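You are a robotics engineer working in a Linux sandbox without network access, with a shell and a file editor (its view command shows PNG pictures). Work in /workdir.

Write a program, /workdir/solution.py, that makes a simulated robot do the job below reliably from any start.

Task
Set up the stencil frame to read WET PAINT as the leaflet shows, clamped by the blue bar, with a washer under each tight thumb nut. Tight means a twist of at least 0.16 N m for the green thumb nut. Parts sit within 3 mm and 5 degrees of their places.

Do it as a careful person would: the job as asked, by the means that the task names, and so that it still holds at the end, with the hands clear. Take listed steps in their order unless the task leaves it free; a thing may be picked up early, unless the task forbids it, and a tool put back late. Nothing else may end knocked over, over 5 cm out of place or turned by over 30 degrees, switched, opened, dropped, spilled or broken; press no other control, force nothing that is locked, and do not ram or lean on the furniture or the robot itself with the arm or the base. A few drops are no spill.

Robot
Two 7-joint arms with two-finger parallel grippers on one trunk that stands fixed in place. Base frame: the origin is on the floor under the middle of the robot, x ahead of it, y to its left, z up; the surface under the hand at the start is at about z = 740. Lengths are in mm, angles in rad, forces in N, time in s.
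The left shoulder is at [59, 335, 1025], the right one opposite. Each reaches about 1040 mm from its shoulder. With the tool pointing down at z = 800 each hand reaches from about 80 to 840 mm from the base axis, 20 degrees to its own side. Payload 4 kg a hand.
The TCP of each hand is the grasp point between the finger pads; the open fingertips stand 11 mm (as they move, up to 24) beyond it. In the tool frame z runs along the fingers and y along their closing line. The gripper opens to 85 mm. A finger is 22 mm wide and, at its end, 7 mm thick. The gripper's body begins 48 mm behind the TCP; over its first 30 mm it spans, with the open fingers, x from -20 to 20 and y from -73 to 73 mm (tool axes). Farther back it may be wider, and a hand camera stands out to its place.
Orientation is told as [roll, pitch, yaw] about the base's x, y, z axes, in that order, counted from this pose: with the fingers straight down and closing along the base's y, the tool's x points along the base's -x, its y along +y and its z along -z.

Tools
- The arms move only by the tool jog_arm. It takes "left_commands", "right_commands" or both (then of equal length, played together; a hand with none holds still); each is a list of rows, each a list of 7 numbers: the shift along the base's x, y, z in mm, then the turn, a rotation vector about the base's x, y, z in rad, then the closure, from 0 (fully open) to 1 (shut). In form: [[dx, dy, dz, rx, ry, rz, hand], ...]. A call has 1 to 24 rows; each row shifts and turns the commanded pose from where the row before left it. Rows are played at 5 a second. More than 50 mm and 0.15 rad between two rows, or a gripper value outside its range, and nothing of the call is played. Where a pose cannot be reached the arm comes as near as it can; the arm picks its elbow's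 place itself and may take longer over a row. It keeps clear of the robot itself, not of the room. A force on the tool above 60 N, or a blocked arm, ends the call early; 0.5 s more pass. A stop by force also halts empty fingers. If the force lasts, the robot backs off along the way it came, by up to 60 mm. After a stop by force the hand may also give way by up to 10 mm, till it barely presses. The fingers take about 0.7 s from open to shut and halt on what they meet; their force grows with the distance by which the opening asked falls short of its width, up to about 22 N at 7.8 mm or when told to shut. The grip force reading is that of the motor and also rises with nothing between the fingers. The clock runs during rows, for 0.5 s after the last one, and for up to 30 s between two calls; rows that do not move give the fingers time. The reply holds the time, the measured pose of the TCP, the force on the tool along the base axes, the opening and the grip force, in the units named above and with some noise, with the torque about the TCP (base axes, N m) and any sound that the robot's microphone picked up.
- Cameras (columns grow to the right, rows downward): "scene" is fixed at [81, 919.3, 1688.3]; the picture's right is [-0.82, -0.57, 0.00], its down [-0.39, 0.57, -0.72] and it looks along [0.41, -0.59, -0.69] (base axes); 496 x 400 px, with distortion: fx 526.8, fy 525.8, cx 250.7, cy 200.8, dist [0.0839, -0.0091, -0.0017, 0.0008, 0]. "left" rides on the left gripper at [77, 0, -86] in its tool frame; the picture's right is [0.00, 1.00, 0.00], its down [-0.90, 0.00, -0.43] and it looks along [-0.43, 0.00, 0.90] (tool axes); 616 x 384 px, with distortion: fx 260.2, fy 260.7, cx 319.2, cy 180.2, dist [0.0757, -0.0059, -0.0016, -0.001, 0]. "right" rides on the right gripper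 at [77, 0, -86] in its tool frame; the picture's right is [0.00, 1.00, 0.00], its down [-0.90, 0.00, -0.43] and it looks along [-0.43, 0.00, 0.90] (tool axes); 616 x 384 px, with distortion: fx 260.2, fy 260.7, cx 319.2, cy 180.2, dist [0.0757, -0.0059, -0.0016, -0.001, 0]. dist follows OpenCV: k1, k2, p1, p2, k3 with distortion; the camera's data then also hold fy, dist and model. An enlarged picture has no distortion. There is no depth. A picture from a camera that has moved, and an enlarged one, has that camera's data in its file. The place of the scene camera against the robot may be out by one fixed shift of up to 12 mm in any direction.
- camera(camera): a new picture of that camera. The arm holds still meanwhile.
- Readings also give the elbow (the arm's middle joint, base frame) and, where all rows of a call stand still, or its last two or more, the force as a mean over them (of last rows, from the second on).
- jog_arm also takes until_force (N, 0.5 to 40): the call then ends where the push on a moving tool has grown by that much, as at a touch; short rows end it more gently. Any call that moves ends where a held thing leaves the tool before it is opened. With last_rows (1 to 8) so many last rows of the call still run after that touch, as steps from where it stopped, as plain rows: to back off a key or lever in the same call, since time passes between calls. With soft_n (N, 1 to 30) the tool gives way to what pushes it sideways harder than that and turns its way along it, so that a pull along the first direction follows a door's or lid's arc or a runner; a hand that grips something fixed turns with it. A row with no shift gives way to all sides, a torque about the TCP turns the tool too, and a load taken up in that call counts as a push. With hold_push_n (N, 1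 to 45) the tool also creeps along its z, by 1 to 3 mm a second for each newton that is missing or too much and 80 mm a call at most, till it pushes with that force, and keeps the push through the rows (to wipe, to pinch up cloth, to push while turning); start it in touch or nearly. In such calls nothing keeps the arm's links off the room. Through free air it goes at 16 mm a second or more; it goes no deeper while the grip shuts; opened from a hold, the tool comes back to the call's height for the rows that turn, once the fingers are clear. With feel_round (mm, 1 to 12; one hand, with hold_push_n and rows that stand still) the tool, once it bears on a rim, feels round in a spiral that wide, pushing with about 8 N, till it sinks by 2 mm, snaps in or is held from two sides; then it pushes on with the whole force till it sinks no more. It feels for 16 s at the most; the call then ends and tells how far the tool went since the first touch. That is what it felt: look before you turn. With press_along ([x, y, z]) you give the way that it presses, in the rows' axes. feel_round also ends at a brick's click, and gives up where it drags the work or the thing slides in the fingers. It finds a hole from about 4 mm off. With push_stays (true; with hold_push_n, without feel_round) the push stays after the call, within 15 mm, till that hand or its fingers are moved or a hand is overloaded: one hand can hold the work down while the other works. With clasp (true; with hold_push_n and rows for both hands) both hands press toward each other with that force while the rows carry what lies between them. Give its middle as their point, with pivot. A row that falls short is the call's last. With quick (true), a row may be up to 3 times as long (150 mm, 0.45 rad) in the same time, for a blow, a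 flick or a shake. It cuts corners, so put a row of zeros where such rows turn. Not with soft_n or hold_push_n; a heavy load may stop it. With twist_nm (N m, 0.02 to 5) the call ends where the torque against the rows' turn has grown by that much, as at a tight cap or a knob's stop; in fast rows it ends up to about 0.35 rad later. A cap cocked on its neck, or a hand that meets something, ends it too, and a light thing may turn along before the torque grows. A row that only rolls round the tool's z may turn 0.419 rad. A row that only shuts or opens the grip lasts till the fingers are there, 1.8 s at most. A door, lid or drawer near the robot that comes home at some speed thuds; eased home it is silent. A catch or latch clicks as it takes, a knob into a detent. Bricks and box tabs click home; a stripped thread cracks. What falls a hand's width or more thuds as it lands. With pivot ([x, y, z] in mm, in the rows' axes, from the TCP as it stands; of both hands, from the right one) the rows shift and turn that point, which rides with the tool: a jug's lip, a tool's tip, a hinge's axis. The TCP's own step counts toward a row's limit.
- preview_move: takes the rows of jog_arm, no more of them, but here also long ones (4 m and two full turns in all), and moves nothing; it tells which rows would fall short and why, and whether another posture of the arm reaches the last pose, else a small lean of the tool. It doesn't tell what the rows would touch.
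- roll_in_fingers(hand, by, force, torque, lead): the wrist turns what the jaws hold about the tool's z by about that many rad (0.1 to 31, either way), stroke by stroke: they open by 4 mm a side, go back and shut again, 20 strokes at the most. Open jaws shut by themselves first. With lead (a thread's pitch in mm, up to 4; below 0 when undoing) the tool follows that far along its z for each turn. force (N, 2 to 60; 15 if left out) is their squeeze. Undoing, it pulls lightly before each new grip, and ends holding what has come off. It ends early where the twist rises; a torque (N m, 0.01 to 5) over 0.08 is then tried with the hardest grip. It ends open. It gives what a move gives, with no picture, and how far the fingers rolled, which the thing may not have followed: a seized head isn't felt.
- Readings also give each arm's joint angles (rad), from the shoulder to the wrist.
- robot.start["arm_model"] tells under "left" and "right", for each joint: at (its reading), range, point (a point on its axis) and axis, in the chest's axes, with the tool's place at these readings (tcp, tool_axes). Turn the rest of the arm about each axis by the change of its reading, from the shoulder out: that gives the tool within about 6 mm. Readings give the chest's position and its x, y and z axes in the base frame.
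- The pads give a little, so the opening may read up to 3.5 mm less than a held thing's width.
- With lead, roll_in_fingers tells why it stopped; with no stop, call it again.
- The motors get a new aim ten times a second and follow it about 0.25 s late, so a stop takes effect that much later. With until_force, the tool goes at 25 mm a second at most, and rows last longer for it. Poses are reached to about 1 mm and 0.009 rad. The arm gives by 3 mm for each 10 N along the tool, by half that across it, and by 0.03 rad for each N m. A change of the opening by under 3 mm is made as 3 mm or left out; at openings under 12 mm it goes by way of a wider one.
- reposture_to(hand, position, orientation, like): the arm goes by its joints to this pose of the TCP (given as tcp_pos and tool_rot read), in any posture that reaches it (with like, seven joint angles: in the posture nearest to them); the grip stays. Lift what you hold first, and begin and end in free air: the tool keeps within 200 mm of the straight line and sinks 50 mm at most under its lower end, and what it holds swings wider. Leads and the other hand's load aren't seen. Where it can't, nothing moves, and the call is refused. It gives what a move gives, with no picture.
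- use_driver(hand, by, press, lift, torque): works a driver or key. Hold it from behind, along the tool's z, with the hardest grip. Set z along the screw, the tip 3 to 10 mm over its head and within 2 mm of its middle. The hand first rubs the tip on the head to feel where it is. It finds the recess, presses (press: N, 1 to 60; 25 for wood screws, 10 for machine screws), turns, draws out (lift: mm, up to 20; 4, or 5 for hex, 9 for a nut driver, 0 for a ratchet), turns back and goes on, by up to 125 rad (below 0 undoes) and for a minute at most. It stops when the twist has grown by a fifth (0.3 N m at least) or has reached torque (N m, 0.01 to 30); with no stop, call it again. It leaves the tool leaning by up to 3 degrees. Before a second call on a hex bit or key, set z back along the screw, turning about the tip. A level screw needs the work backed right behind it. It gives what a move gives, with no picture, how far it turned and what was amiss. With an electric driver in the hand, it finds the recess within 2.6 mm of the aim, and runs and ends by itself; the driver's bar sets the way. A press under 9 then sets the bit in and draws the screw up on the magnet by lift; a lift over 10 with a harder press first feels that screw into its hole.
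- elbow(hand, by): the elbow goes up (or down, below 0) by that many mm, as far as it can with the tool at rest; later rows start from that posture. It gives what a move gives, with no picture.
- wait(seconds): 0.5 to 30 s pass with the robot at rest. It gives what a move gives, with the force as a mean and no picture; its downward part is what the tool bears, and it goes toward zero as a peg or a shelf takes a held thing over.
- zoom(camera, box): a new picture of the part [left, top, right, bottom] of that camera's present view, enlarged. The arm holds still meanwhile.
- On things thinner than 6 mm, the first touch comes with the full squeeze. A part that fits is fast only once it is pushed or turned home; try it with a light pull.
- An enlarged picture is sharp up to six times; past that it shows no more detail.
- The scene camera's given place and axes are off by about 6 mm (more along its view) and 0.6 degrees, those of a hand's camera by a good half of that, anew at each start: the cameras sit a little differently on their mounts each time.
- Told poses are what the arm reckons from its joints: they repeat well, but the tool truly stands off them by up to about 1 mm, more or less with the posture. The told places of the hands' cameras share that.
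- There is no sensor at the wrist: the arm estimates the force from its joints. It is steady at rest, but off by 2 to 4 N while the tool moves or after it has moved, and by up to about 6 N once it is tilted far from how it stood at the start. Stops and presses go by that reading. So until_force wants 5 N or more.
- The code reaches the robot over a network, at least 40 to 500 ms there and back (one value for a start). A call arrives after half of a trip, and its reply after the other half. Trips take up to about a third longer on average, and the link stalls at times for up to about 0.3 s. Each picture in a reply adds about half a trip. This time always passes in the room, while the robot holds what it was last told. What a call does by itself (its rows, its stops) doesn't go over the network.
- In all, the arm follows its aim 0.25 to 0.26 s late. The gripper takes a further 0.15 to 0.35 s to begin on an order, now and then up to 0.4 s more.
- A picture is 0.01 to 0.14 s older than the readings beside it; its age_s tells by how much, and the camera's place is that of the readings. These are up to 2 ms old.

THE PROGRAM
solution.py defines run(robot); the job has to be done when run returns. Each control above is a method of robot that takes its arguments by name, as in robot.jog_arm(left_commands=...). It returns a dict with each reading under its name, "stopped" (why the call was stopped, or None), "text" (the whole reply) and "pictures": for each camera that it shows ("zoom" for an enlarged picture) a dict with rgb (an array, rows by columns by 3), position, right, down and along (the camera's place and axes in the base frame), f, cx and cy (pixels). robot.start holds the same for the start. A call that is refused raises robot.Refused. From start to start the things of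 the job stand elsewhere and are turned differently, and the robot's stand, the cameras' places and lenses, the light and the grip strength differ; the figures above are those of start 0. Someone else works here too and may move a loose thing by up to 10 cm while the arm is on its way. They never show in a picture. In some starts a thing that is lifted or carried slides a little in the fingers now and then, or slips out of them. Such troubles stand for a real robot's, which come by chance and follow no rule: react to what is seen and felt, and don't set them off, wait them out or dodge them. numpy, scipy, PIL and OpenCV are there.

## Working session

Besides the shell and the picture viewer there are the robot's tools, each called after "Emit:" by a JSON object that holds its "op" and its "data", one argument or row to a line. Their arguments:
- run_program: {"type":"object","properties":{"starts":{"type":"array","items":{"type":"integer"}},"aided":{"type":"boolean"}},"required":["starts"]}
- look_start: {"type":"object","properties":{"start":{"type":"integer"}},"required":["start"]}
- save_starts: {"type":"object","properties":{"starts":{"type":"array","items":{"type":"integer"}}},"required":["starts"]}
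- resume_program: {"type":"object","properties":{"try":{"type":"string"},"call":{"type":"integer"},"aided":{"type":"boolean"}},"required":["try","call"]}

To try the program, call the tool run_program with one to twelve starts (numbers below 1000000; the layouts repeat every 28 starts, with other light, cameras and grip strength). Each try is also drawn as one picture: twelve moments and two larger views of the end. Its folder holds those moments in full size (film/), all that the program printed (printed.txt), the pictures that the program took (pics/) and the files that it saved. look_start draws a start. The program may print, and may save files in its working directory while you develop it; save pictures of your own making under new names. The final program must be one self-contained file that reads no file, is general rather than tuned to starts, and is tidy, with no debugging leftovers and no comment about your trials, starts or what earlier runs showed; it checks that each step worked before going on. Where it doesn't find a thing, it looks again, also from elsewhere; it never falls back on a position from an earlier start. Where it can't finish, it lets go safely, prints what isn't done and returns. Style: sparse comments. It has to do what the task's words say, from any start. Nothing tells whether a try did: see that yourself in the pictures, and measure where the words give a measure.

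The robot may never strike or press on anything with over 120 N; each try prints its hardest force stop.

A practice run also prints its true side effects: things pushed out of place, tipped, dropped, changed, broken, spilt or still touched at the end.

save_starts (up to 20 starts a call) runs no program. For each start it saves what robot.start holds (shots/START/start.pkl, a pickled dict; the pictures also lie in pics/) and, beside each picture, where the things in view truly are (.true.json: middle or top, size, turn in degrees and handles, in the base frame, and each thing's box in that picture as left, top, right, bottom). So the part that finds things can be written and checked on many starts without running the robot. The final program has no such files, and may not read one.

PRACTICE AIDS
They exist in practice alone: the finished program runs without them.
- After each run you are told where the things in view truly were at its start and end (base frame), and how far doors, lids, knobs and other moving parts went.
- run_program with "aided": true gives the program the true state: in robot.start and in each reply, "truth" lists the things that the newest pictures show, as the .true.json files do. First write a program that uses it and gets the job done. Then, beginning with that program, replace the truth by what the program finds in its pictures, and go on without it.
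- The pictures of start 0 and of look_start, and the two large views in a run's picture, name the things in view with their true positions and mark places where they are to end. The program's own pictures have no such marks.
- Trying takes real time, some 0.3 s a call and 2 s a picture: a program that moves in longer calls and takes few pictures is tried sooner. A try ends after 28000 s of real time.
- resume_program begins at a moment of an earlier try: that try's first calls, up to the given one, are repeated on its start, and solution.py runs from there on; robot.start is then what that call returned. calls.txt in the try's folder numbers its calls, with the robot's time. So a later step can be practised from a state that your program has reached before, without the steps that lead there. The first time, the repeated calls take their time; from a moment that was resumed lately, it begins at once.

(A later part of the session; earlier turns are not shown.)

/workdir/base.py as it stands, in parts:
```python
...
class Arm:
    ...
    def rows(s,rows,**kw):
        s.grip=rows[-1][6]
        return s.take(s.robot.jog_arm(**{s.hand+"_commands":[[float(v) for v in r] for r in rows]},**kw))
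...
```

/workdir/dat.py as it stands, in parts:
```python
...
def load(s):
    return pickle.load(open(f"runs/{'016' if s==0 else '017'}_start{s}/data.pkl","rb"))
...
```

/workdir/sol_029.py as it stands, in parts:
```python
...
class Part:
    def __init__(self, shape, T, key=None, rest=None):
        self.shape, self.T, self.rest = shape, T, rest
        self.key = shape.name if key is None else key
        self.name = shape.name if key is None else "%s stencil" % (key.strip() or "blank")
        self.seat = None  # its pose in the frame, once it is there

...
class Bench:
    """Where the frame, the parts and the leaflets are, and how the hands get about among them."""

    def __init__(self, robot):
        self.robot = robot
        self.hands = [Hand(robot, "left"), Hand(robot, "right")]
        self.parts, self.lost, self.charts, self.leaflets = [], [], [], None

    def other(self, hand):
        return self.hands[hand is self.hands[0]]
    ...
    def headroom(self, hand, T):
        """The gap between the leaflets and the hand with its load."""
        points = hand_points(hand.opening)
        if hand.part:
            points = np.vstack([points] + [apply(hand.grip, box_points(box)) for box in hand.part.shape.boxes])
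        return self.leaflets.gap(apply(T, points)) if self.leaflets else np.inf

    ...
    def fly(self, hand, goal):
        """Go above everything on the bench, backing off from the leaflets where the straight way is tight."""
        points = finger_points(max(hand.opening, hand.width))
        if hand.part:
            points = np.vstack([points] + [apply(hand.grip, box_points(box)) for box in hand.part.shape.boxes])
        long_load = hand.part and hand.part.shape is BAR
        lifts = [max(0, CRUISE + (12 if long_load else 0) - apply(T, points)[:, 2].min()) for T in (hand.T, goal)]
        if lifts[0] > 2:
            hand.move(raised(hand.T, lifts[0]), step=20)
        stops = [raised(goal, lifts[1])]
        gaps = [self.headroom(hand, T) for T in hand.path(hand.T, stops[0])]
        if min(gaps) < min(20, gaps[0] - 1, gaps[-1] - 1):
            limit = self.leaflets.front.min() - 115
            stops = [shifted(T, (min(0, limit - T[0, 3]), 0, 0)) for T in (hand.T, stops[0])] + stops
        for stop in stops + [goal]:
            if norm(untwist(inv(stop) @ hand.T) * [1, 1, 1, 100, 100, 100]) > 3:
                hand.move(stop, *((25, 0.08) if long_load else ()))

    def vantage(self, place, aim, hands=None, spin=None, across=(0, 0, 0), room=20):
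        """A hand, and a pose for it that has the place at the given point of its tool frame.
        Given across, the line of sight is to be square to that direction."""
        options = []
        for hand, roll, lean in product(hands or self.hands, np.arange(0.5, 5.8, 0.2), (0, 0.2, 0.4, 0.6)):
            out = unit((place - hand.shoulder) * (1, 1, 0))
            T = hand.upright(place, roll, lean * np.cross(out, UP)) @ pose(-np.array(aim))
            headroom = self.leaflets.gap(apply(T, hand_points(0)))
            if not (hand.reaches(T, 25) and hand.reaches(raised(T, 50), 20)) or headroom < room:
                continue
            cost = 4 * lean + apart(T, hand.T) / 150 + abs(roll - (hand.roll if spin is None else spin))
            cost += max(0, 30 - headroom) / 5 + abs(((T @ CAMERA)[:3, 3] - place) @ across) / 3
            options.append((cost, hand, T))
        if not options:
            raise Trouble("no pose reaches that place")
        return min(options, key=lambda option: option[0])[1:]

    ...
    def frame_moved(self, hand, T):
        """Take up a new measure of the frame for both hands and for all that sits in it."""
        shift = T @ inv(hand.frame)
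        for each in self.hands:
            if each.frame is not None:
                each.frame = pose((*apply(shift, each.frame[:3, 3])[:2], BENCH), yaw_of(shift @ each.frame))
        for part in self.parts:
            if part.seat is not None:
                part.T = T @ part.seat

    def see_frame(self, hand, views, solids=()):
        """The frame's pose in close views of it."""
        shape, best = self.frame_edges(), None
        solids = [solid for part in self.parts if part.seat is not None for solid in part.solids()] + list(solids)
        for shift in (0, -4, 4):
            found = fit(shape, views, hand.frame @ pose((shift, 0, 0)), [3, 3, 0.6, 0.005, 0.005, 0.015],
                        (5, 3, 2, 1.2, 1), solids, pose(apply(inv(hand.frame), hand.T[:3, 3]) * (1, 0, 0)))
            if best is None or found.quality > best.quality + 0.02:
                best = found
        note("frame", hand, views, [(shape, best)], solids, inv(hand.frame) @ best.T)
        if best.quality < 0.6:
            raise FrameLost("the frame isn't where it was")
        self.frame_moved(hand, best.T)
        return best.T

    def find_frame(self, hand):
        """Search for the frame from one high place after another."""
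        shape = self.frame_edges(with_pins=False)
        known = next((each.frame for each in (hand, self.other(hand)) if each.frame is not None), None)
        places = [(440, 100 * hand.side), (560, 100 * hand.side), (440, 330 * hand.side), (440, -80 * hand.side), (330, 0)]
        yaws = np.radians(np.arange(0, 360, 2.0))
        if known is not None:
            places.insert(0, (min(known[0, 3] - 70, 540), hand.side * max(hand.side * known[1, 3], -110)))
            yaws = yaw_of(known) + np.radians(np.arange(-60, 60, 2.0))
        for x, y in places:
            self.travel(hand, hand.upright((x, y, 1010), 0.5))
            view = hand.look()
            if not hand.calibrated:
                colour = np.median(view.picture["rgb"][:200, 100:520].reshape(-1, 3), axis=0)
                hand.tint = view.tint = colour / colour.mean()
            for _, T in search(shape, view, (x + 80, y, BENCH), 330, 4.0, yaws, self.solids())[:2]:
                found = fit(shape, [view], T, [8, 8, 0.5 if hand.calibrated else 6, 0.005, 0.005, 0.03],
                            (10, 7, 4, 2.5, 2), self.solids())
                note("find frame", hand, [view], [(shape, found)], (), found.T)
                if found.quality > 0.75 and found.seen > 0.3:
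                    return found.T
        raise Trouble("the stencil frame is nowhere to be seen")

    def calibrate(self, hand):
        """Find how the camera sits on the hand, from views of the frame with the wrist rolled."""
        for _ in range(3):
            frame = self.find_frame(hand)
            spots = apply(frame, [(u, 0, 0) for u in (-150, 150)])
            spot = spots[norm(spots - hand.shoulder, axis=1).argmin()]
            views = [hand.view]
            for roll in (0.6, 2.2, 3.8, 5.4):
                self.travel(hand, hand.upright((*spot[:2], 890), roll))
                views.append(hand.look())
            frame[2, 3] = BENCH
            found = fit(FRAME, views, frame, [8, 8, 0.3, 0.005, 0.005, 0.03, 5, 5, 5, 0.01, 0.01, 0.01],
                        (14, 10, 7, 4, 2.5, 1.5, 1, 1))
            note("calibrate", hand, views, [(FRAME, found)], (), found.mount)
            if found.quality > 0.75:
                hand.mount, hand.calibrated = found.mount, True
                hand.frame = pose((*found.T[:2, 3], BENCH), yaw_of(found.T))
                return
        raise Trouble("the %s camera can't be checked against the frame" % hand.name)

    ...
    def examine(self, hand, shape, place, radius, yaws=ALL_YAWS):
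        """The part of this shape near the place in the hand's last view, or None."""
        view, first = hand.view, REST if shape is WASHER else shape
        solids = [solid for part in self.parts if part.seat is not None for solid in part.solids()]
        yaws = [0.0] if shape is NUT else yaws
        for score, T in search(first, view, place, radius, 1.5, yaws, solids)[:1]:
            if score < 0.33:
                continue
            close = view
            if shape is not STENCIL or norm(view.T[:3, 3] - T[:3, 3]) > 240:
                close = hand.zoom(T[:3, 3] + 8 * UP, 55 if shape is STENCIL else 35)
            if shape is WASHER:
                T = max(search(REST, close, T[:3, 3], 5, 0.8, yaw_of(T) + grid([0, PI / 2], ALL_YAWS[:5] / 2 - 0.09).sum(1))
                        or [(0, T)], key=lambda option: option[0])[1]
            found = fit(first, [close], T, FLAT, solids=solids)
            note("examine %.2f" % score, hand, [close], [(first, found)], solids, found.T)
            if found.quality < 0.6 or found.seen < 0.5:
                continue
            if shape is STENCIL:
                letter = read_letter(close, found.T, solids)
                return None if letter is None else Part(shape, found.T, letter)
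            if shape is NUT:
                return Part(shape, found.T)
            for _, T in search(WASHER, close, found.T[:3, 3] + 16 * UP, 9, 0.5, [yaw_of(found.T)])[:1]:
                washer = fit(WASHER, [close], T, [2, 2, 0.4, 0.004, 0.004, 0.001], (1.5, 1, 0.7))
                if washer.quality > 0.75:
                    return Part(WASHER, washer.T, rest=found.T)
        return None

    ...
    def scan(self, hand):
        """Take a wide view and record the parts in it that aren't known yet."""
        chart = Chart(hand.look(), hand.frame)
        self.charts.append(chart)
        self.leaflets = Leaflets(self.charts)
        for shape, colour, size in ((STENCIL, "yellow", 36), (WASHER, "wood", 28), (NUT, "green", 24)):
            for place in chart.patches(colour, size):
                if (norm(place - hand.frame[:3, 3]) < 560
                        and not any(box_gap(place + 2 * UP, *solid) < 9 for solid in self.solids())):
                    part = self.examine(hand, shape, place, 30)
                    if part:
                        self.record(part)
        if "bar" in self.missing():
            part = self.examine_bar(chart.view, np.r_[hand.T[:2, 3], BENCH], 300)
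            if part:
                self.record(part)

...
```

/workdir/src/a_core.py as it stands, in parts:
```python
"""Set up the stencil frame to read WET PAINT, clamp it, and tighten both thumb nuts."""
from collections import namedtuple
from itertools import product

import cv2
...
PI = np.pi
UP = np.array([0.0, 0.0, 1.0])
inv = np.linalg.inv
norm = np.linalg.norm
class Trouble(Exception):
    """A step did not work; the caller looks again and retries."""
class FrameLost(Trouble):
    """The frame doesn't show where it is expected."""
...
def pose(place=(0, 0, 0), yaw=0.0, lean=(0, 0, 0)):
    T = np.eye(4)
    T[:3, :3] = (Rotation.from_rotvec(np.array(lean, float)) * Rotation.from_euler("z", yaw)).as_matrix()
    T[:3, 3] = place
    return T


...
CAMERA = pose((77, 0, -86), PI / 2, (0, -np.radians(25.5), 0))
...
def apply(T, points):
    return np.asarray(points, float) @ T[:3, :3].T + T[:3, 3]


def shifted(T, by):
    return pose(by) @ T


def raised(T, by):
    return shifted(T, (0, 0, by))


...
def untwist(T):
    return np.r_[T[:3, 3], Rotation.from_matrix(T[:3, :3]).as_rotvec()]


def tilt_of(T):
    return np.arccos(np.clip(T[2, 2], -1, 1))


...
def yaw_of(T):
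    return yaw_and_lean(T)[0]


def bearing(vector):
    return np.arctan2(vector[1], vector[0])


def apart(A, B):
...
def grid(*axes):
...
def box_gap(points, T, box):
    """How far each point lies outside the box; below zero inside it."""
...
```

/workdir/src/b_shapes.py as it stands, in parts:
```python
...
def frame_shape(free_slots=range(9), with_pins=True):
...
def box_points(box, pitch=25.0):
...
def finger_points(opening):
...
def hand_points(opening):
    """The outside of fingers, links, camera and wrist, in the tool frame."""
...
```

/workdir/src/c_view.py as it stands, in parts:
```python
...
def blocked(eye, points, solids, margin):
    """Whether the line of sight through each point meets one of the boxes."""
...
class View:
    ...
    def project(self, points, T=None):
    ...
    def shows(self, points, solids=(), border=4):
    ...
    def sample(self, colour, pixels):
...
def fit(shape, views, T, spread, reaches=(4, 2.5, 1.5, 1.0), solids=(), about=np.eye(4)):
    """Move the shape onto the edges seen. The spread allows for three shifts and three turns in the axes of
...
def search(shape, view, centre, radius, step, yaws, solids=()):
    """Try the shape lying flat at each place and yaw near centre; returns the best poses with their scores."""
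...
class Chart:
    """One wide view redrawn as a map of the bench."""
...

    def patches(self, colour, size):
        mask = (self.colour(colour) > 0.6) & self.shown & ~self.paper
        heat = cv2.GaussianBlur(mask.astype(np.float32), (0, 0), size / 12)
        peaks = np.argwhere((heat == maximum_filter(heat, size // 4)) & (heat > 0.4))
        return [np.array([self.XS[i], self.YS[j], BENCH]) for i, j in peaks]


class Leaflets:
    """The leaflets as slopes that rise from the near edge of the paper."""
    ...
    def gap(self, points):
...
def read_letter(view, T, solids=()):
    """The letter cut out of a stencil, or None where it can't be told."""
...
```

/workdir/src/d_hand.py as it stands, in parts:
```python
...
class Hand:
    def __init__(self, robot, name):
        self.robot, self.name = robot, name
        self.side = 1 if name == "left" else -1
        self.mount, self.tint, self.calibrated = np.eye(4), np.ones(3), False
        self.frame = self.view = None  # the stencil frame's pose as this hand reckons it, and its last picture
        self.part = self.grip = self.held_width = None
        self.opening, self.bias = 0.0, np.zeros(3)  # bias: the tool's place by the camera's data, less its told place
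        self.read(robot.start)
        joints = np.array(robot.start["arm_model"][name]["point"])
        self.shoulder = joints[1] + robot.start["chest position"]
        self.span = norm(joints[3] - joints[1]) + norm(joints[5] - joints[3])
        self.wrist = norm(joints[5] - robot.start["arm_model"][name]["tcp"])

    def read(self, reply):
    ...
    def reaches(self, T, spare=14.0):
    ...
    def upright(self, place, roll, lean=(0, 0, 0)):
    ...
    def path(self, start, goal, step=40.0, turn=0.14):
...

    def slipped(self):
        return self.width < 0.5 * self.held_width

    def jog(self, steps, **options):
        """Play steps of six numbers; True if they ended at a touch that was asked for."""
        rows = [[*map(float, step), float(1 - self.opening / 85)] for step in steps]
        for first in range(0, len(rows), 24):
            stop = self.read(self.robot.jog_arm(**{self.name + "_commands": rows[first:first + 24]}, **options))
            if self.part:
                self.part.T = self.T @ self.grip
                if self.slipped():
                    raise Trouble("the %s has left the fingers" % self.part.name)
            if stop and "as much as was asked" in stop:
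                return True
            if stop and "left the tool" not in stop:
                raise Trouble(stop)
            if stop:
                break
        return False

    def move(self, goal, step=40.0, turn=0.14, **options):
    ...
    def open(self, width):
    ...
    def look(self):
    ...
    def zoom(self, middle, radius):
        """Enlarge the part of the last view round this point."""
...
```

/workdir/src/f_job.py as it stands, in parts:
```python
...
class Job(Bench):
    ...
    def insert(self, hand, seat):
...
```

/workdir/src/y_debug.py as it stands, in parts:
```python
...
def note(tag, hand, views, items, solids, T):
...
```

```bash
cd /workdir && rm -rf src_bak2 && cp -r src src_bak2 && python - <<'E'
import re
def sub(path, old, new, count=1):
    s = open(path).read()
    assert s.count(old) >= 1, (path, old)
    assert count != 1 or s.count(old) == 1, (path, old, s.count(old))
    open(path, "w").write(s.replace(old, new))

sub("src/a_core.py", "from collections import namedtuple\n", "from collections import namedtuple\nfrom functools import lru_cache\n")

sub("src/c_view.py", '''    def patches(self, colour, size):
        mask = (self.colour(colour) > 0.6) & self.shown & ~self.paper
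''', '''    def patches(self, colour, size, solids):
        """The middles of patches of the colour that don't belong to the solids."""
        mask = (self.colour(colour) > 0.6) & self.shown & ~self.paper
        i, j = np.nonzero(mask)
        mask[i, j] = ~blocked(self.view.T[:3, 3], np.c_[self.XS[i], self.YS[j], np.full(len(i), BENCH)], solids, 4)
''')

sub("src/d_hand.py", '''            stop = self.read(self.robot.jog_arm(**{self.name + "_commands": rows[first:first + 24]}, **options))
''', '''            stop = self.read(self.robot.jog_arm(**{self.name + "_commands": rows[first:first + 24]}, **options))
            log_jog(self, stop)
''')
sub("src/d_hand.py", '''    def slipped(self):
''', '''    def load(self):
        """Points on the outside of the held part, in the tool frame."""
        boxes = self.part.shape.boxes if self.part else []
        return np.vstack([np.zeros((0, 3))] + [apply(self.grip, box_points(box)) for box in boxes])

    def slipped(self):
''')
E
cat > src/e_bench.py <<'E'

# ---------------------------------------------------------------- knowing the bench

CRUISE = BENCH + STUD_TOP + 9
ALL_YAWS = np.radians(np.arange(0, 360, 5.0))
FLAT = [3, 3, 0.4, 0.004, 0.004, 0.08]
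FALLEN = [4, 4, 6, 0.12, 0.12, 0.1]
NEEDED = [*TEXT, "bar", "washer", "washer", "nut", "nut"]


class Part:
    def __init__(self, shape, T, key=None, rest=None):
        self.shape, self.T, self.rest = shape, T, rest
        self.key = shape.name if key is None else key
        self.name = name_of(self.key)
        self.seat = None  # its pose in the frame, once it is there

    def solids(self):
        own = [(self.T, box) for box in self.shape.boxes]
        return own if self.rest is None or self.seat is not None else own + [(self.rest, box) for box in REST.boxes]

    def fallen(self):
        """Whether it lies on top of something else."""
        return self.rest is None and (self.T[2, 3] > BENCH + 3 or tilt_of(self.T) > 0.06)


def name_of(key):
    return key if len(key) > 1 else "%s stencil" % (key.strip() or "blank")


def fit_lying(shape, view, T, solids, reaches):
    """Fit a part that lies flat on the bench or, failing that, has fallen onto something."""
    spread = [8, 3, 0.4, 0.004, 0.002, 0.03] if shape is BAR else FLAT
    best = fit(shape, [view], T, spread, reaches, solids)
    sight, enough = view.T[:3, 3] - T[:3, 3], max(best.quality + 0.1, 0.7)
    for height in (6, 14, 26) if best.quality < 0.8 and shape is not REST else ():
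        spread = [8, 4, 6, 0.15, 0.04, 0.03] if shape is BAR else FALLEN
        found = fit(shape, [view], shifted(T, sight * height / sight[2]), spread, (7, 5, *reaches), solids)
        if found.quality > enough and found.T[2, 3] > BENCH - 2:
            best, enough = found, found.quality
    return best


class Bench:
    """Where the frame, the parts and the leaflets are, and how the hands get about among them."""

    def __init__(self, robot):
        self.robot = robot
        self.hands = [Hand(robot, "left"), Hand(robot, "right")]
        self.parts, self.lost, self.charts, self.leaflets = [], [], [], None

    def other(self, hand):
        return self.hands[hand is self.hands[0]]

    def solids(self, but=None):
        return [solid for part in self.parts if part is not but for solid in part.solids()]

    def seated_solids(self, *shapes):
        return [solid for shape in shapes or (STENCIL, BAR, WASHER, NUT) for part in self.seated(shape) for solid in part.solids()]

    def obstacles(self, but=None):
        return self.solids(but) + [(self.hands[0].frame, box) for box in FRAME.boxes]

    def loose(self, key):
        return [part for part in self.parts if part.key == key and part.seat is None]

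    def seated(self, shape):
        return [part for part in self.parts if part.shape is shape and part.seat is not None]

    def lose(self, part):
        """Strike a part off till it has been seen again."""
        part.seat = None
        self.parts.remove(part)
        self.lost.append(part)

    # -------- getting about

    def headroom(self, hand, T):
        """The gap between the leaflets and the hand with its load."""
        points = np.vstack([hand_points(hand.opening), hand.load()])
        return self.leaflets.gap(apply(T, points)) if self.leaflets else np.inf

    def park(self, hand):
        home = hand.upright((330, 430 * hand.side, 1040), PI / 2)
        if apart(hand.T, home) > 20:
            self.fly(hand, home)

    def travel(self, hand, goal):
        self.park(self.other(hand))
        self.fly(hand, goal)

    def fly(self, hand, goal):
        """Go above everything on the bench, backing off from the leaflets where the straight way is tight."""
        points = np.vstack([finger_points(max(hand.opening, hand.width)), hand.load()])
        long_load = bool(hand.part and hand.part.shape is BAR)
        lifts = [max(0, CRUISE + 12 * long_load - apply(T, points)[:, 2].min()) for T in (hand.T, goal)]
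        if lifts[0] > 2:
            hand.move(raised(hand.T, lifts[0]), step=20)
        stops = [raised(goal, lifts[1])]
        gaps = [self.headroom(hand, T) for T in hand.path(hand.T, stops[0])]
        if min(gaps) < min(20, gaps[0] - 1, gaps[-1] - 1):
            limit = self.leaflets.front.min() - 115
            stops = [shifted(T, (min(0, limit - T[0, 3]), 0, 0)) for T in (hand.T, stops[0])] + stops
        for stop in stops + [goal]:
            if norm(untwist(inv(stop) @ hand.T) * [1, 1, 1, 100, 100, 100]) > 3:
                hand.move(stop, *((25, 0.08) if long_load else ()))

    def vantage(self, place, aim, hands=None, spin=None, across=(0, 0, 0), room=20):
        """A hand, and a pose for it that has the place at the given point of its tool frame.
        Given across, the line of sight is to be square to that direction."""
        options, body = [], hand_points(0)
        leans = [(0, 0), *product((0.2, 0.4, 0.6), (0, -0.8, 0.8))]
        for hand, roll, (lean, veer) in product(hands or self.hands, np.arange(0.5, 5.8, 0.2), leans):
            axis = apply(pose(yaw=bearing(place - hand.shoulder) + veer), (0, -1, 0))
            T = hand.upright(place, roll, lean * axis) @ pose(-np.array(aim))
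            headroom = self.leaflets.gap(apply(T, body))
            if headroom > room and hand.reaches(T, 25) and hand.reaches(raised(T, 50), 20):
                cost = 4 * lean + abs(veer) + apart(T, hand.T) / 150 + abs(roll - (hand.roll if spin is None else spin))
                cost += max(0, 30 - headroom) / 5 + abs(((T @ CAMERA)[:3, 3] - place) @ across) / 3
                options.append((cost, hand, T))
        if not options:
            raise Trouble("no pose reaches that place")
        return min(options, key=lambda option: option[0])[1:]

    # -------- the frame

    def frame_edges(self, with_pins=True):
        filled = [round(part.seat[0, 3] / PITCH) + 4 for part in self.seated(STENCIL)]
        return frame_shape([slot for slot in range(len(TEXT)) if slot not in filled], with_pins)

    def frame_moved(self, hand, T):
        """Take up a new measure of the frame for both hands and for all that sits in it."""
        shift = T @ inv(hand.frame)
        for each in self.hands:
            each.frame = pose((*apply(shift, each.frame[:3, 3])[:2], BENCH), yaw_of(shift @ each.frame))
        for part in self.parts:
            if part.seat is not None:
                part.T = T @ part.seat

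    def see_frame(self, hand, views, load=(), lengthwise=True):
        """The frame's pose in close views of it; without lengthwise, its place along its length is kept."""
        shape, solids, best = self.frame_edges(), self.seated_solids() + list(load), None
        below = pose(apply(inv(hand.frame), hand.T[:3, 3]) * (1, 0, 0))
        for shift in (0, -4, 4) if lengthwise else (0,):
            found = fit(shape, views, hand.frame @ pose((shift, 0, 0)), [3 if lengthwise else 0.01, 3, 0.6, 0.005, 0.005, 0.015],
                        (5, 3, 2, 1.2, 1), solids, below)
            if best is None or found.quality > best.quality + 0.03:
                best = found
        note("frame", hand, views, [(shape, best)], solids, inv(hand.frame) @ best.T)
        if best.quality < 0.6:
            raise FrameLost("the frame isn't where it was")
        self.frame_moved(hand, best.T)
        return best.T

    def find_frame(self, hand):
        """Search for the frame from one high place after another."""
        shape, solids = self.frame_edges(with_pins=False), self.solids() if not self.seated(STENCIL) else ()
        known = next((each.frame for each in (hand, self.other(hand)) if each.frame is not None), None)
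        places = [(440, 100 * hand.side), (560, 100 * hand.side), (440, 330 * hand.side), (440, -80 * hand.side), (330, 0)]
        yaws = np.radians(np.arange(0, 360, 2.0))
        if known is not None:
            places.insert(0, (min(known[0, 3] - 70, 540), hand.side * max(hand.side * known[1, 3], -110)))
            yaws = yaw_of(known) + np.radians(np.arange(-60, 60, 2.0))
        hand.opening = 0.0
        for x, y in places:
            self.travel(hand, hand.upright((x, y, 1010), 0.5))
            view = hand.look()
            if not hand.calibrated:
                colour = np.median(view.picture["rgb"][:200, 100:520].reshape(-1, 3), axis=0)
                hand.tint = view.tint = colour / colour.mean()
            for _, T in search(shape, view, (x + 80, y, BENCH), 330, 4.0, yaws, solids)[:2]:
                found = fit(shape, [view], T, [8, 8, 0.5 if hand.calibrated else 6, 0.005, 0.005, 0.03],
                            (10, 7, 4, 2.5, 2), solids)
                note("find frame", hand, [view], [(shape, found)], (), found.T)
                if found.quality > 0.75 and found.seen > 0.3:
                    return found.T
        raise Trouble("the stencil frame is nowhere to be seen")

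    def calibrate(self, hand):
        """Find how the camera sits on the hand, from views of the frame with the wrist rolled."""
        frame = self.find_frame(hand)
        spots = apply(frame, [(u, 0, 0) for u in (-150, 150)])
        spot = spots[norm(spots - hand.shoulder, axis=1).argmin()]
        views = [hand.view]
        for roll in (0.6, 2.2, 3.8, 5.4):
            self.travel(hand, hand.upright((*spot[:2], 890), roll))
            views.append(hand.look())
        frame[2, 3] = BENCH
        found = fit(FRAME, views, frame, [8, 8, 0.3, 0.005, 0.005, 0.03, 5, 5, 5, 0.01, 0.01, 0.01],
                    (14, 10, 7, 4, 2.5, 1.5, 1, 1))
        note("calibrate", hand, views, [(FRAME, found)], (), found.mount)
        if found.quality < 0.75:
            raise Trouble("the %s camera can't be checked against the frame" % hand.name)
        hand.mount, hand.calibrated = found.mount, True
        hand.frame = pose((*found.T[:2, 3], BENCH), yaw_of(found.T))

    # -------- the parts

    def examine(self, hand, shape, place, radius, solids, yaws=ALL_YAWS):
        """The part of this shape near the place in the hand's last view, or None.
        A stencil whose letter can't be read comes with a question mark."""
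        view, first = hand.view, REST if shape is WASHER else shape
        for score, T in search(first, view, place, radius, 1.5, [0.0] if shape is NUT else yaws, solids)[:1]:
            if score < 0.25:
                continue
            close = view
            if shape is not STENCIL or norm(view.T[:3, 3] - T[:3, 3]) > 240:
                close = hand.zoom(T[:3, 3] + 8 * UP, 55 if shape is STENCIL else 35)
            if shape is WASHER:
                turns = yaw_of(T) + grid([0, PI / 2], ALL_YAWS[:5] / 2 - 0.09).sum(1)
                T = (search(REST, close, T[:3, 3], 5, 0.8, turns) or [(0, T)])[0][1]
            found = fit_lying(first, close, T, solids, (4, 2.5, 1.5, 1))
            note("examine %.2f" % score, hand, [close], [(first, found)], solids, found.T)
            if found.quality < 0.6 or found.seen < 0.45:
                continue
            if shape is STENCIL:
                return Part(shape, found.T, read_letter(close, found.T, solids) or "?")
            if shape is NUT:
                return Part(shape, found.T)
            for _, T in search(WASHER, close, found.T[:3, 3] + 16 * UP, 9, 0.5, [yaw_of(found.T)])[:1]:
                washer = fit(WASHER, [close], T, [2, 2, 0.4, 0.004, 0.004, 0.001], (1.5, 1, 0.7))
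                if washer.quality > 0.75:
                    return Part(WASHER, washer.T, rest=found.T)
        return None

    def examine_bar(self, view, place, radius):
        for _, T in search(BAR, view, place, radius, 4.0, np.radians(np.arange(0, 180, 1.5)))[:1]:
            for _, T in search(BAR, view, T[:3, 3], 30, 2.0, yaw_of(T) + np.radians(np.arange(-2, 2.1, 0.5)))[:1]:
                found = fit_lying(BAR, view, T, (), (8, 5, 3, 2))
                note("bar", None, [view], [(BAR, found)], (), found.T)
                ends = apply(found.T, [(u, 0, 12) for u in (-178, -214, 178, 214)])
                shown = view.shows(ends).reshape(2, 2).all(1)
                blue = view.sample("blue", view.project(ends)[None]).reshape(2, 2)[shown]
                if found.quality > 0.7 and found.seen > 0.6 and shown.any() and (blue[:, 0] > blue[:, 1] + 0.3).all():
                    return Part(BAR, found.T)
        return None

    def missing(self):
        keys = [part.key for part in self.parts]
        return [key for key in set(NEEDED) if keys.count(key) < NEEDED.count(key)]

    def record(self, part):
        letters = [key for key in self.missing() if len(key) == 1]
        if part.shape is STENCIL and (part.key == "?" or part.fallen()) and len(letters) == 1:
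            part = Part(STENCIL, part.T, letters[0])
        if part.key != "?":
            self.parts = [known for known in self.parts if known.seat is not None or known.shape is not part.shape
                          or apart(known.T, part.T) > 20] + [part]

    def scan(self, hand):
        """Take a wide view and record the parts in it that aren't known yet."""
        chart = Chart(hand.look(), hand.frame)
        for shape, colour, size in ((STENCIL, "yellow", 36), (WASHER, "wood", 28), (NUT, "green", 24)):
            for place in chart.patches(colour, size, self.solids()):
                if (norm(place - hand.frame[:3, 3]) < 560
                        and not any(box_gap(place + 2 * UP, *solid) < 5 for solid in self.solids())):
                    part = self.examine(hand, shape, place, 30, self.seated_solids(shape))
                    if part:
                        self.record(part)
        if "bar" in self.missing():
            part = self.examine_bar(chart.view, np.r_[hand.T[:2, 3], BENCH], 300)
            if part:
                self.record(part)
        return chart

    def survey(self, hand, offset=0.0):
        """Scan the hand's side of the bench, and map the leaflets."""
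        far, near = (560, -0.3), (380, 0.0)
        for (x, lean), y in ((far, 380), (near, 380), (near, 100), (far, 100)) if hand.side > 0 else ((far, -230), (near, -230)):
            self.travel(hand, hand.upright((x - abs(offset) / 2, y + offset, 1030), 0.4 + abs(offset) / 200, (0, lean, 0)))
            self.charts.append(self.scan(hand))
            self.leaflets = Leaflets(self.charts)

    def hunt(self, key, last=None):
        """Look for a part, first round the pose in which it last was, then all over the bench."""
        for spin in (None, 1.0, 4.2) if last is not None else ():
            height, across = (270, last[:3, 0]) if key == "bar" else (200, np.zeros(3))
            hand, T = self.vantage(np.r_[last[:2, 3], BENCH], (15, 0, height), spin=spin, across=across)
            hand.opening = 0.0
            self.travel(hand, T)
            self.scan(hand)
            if key not in self.missing():
                return
        for offset, hand in product((80, -80), self.hands):
            self.survey(hand, offset)
            if key not in self.missing():
                return
        raise Trouble("the %s is nowhere to be seen" % name_of(key))
E
```

```text
(no output)
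```

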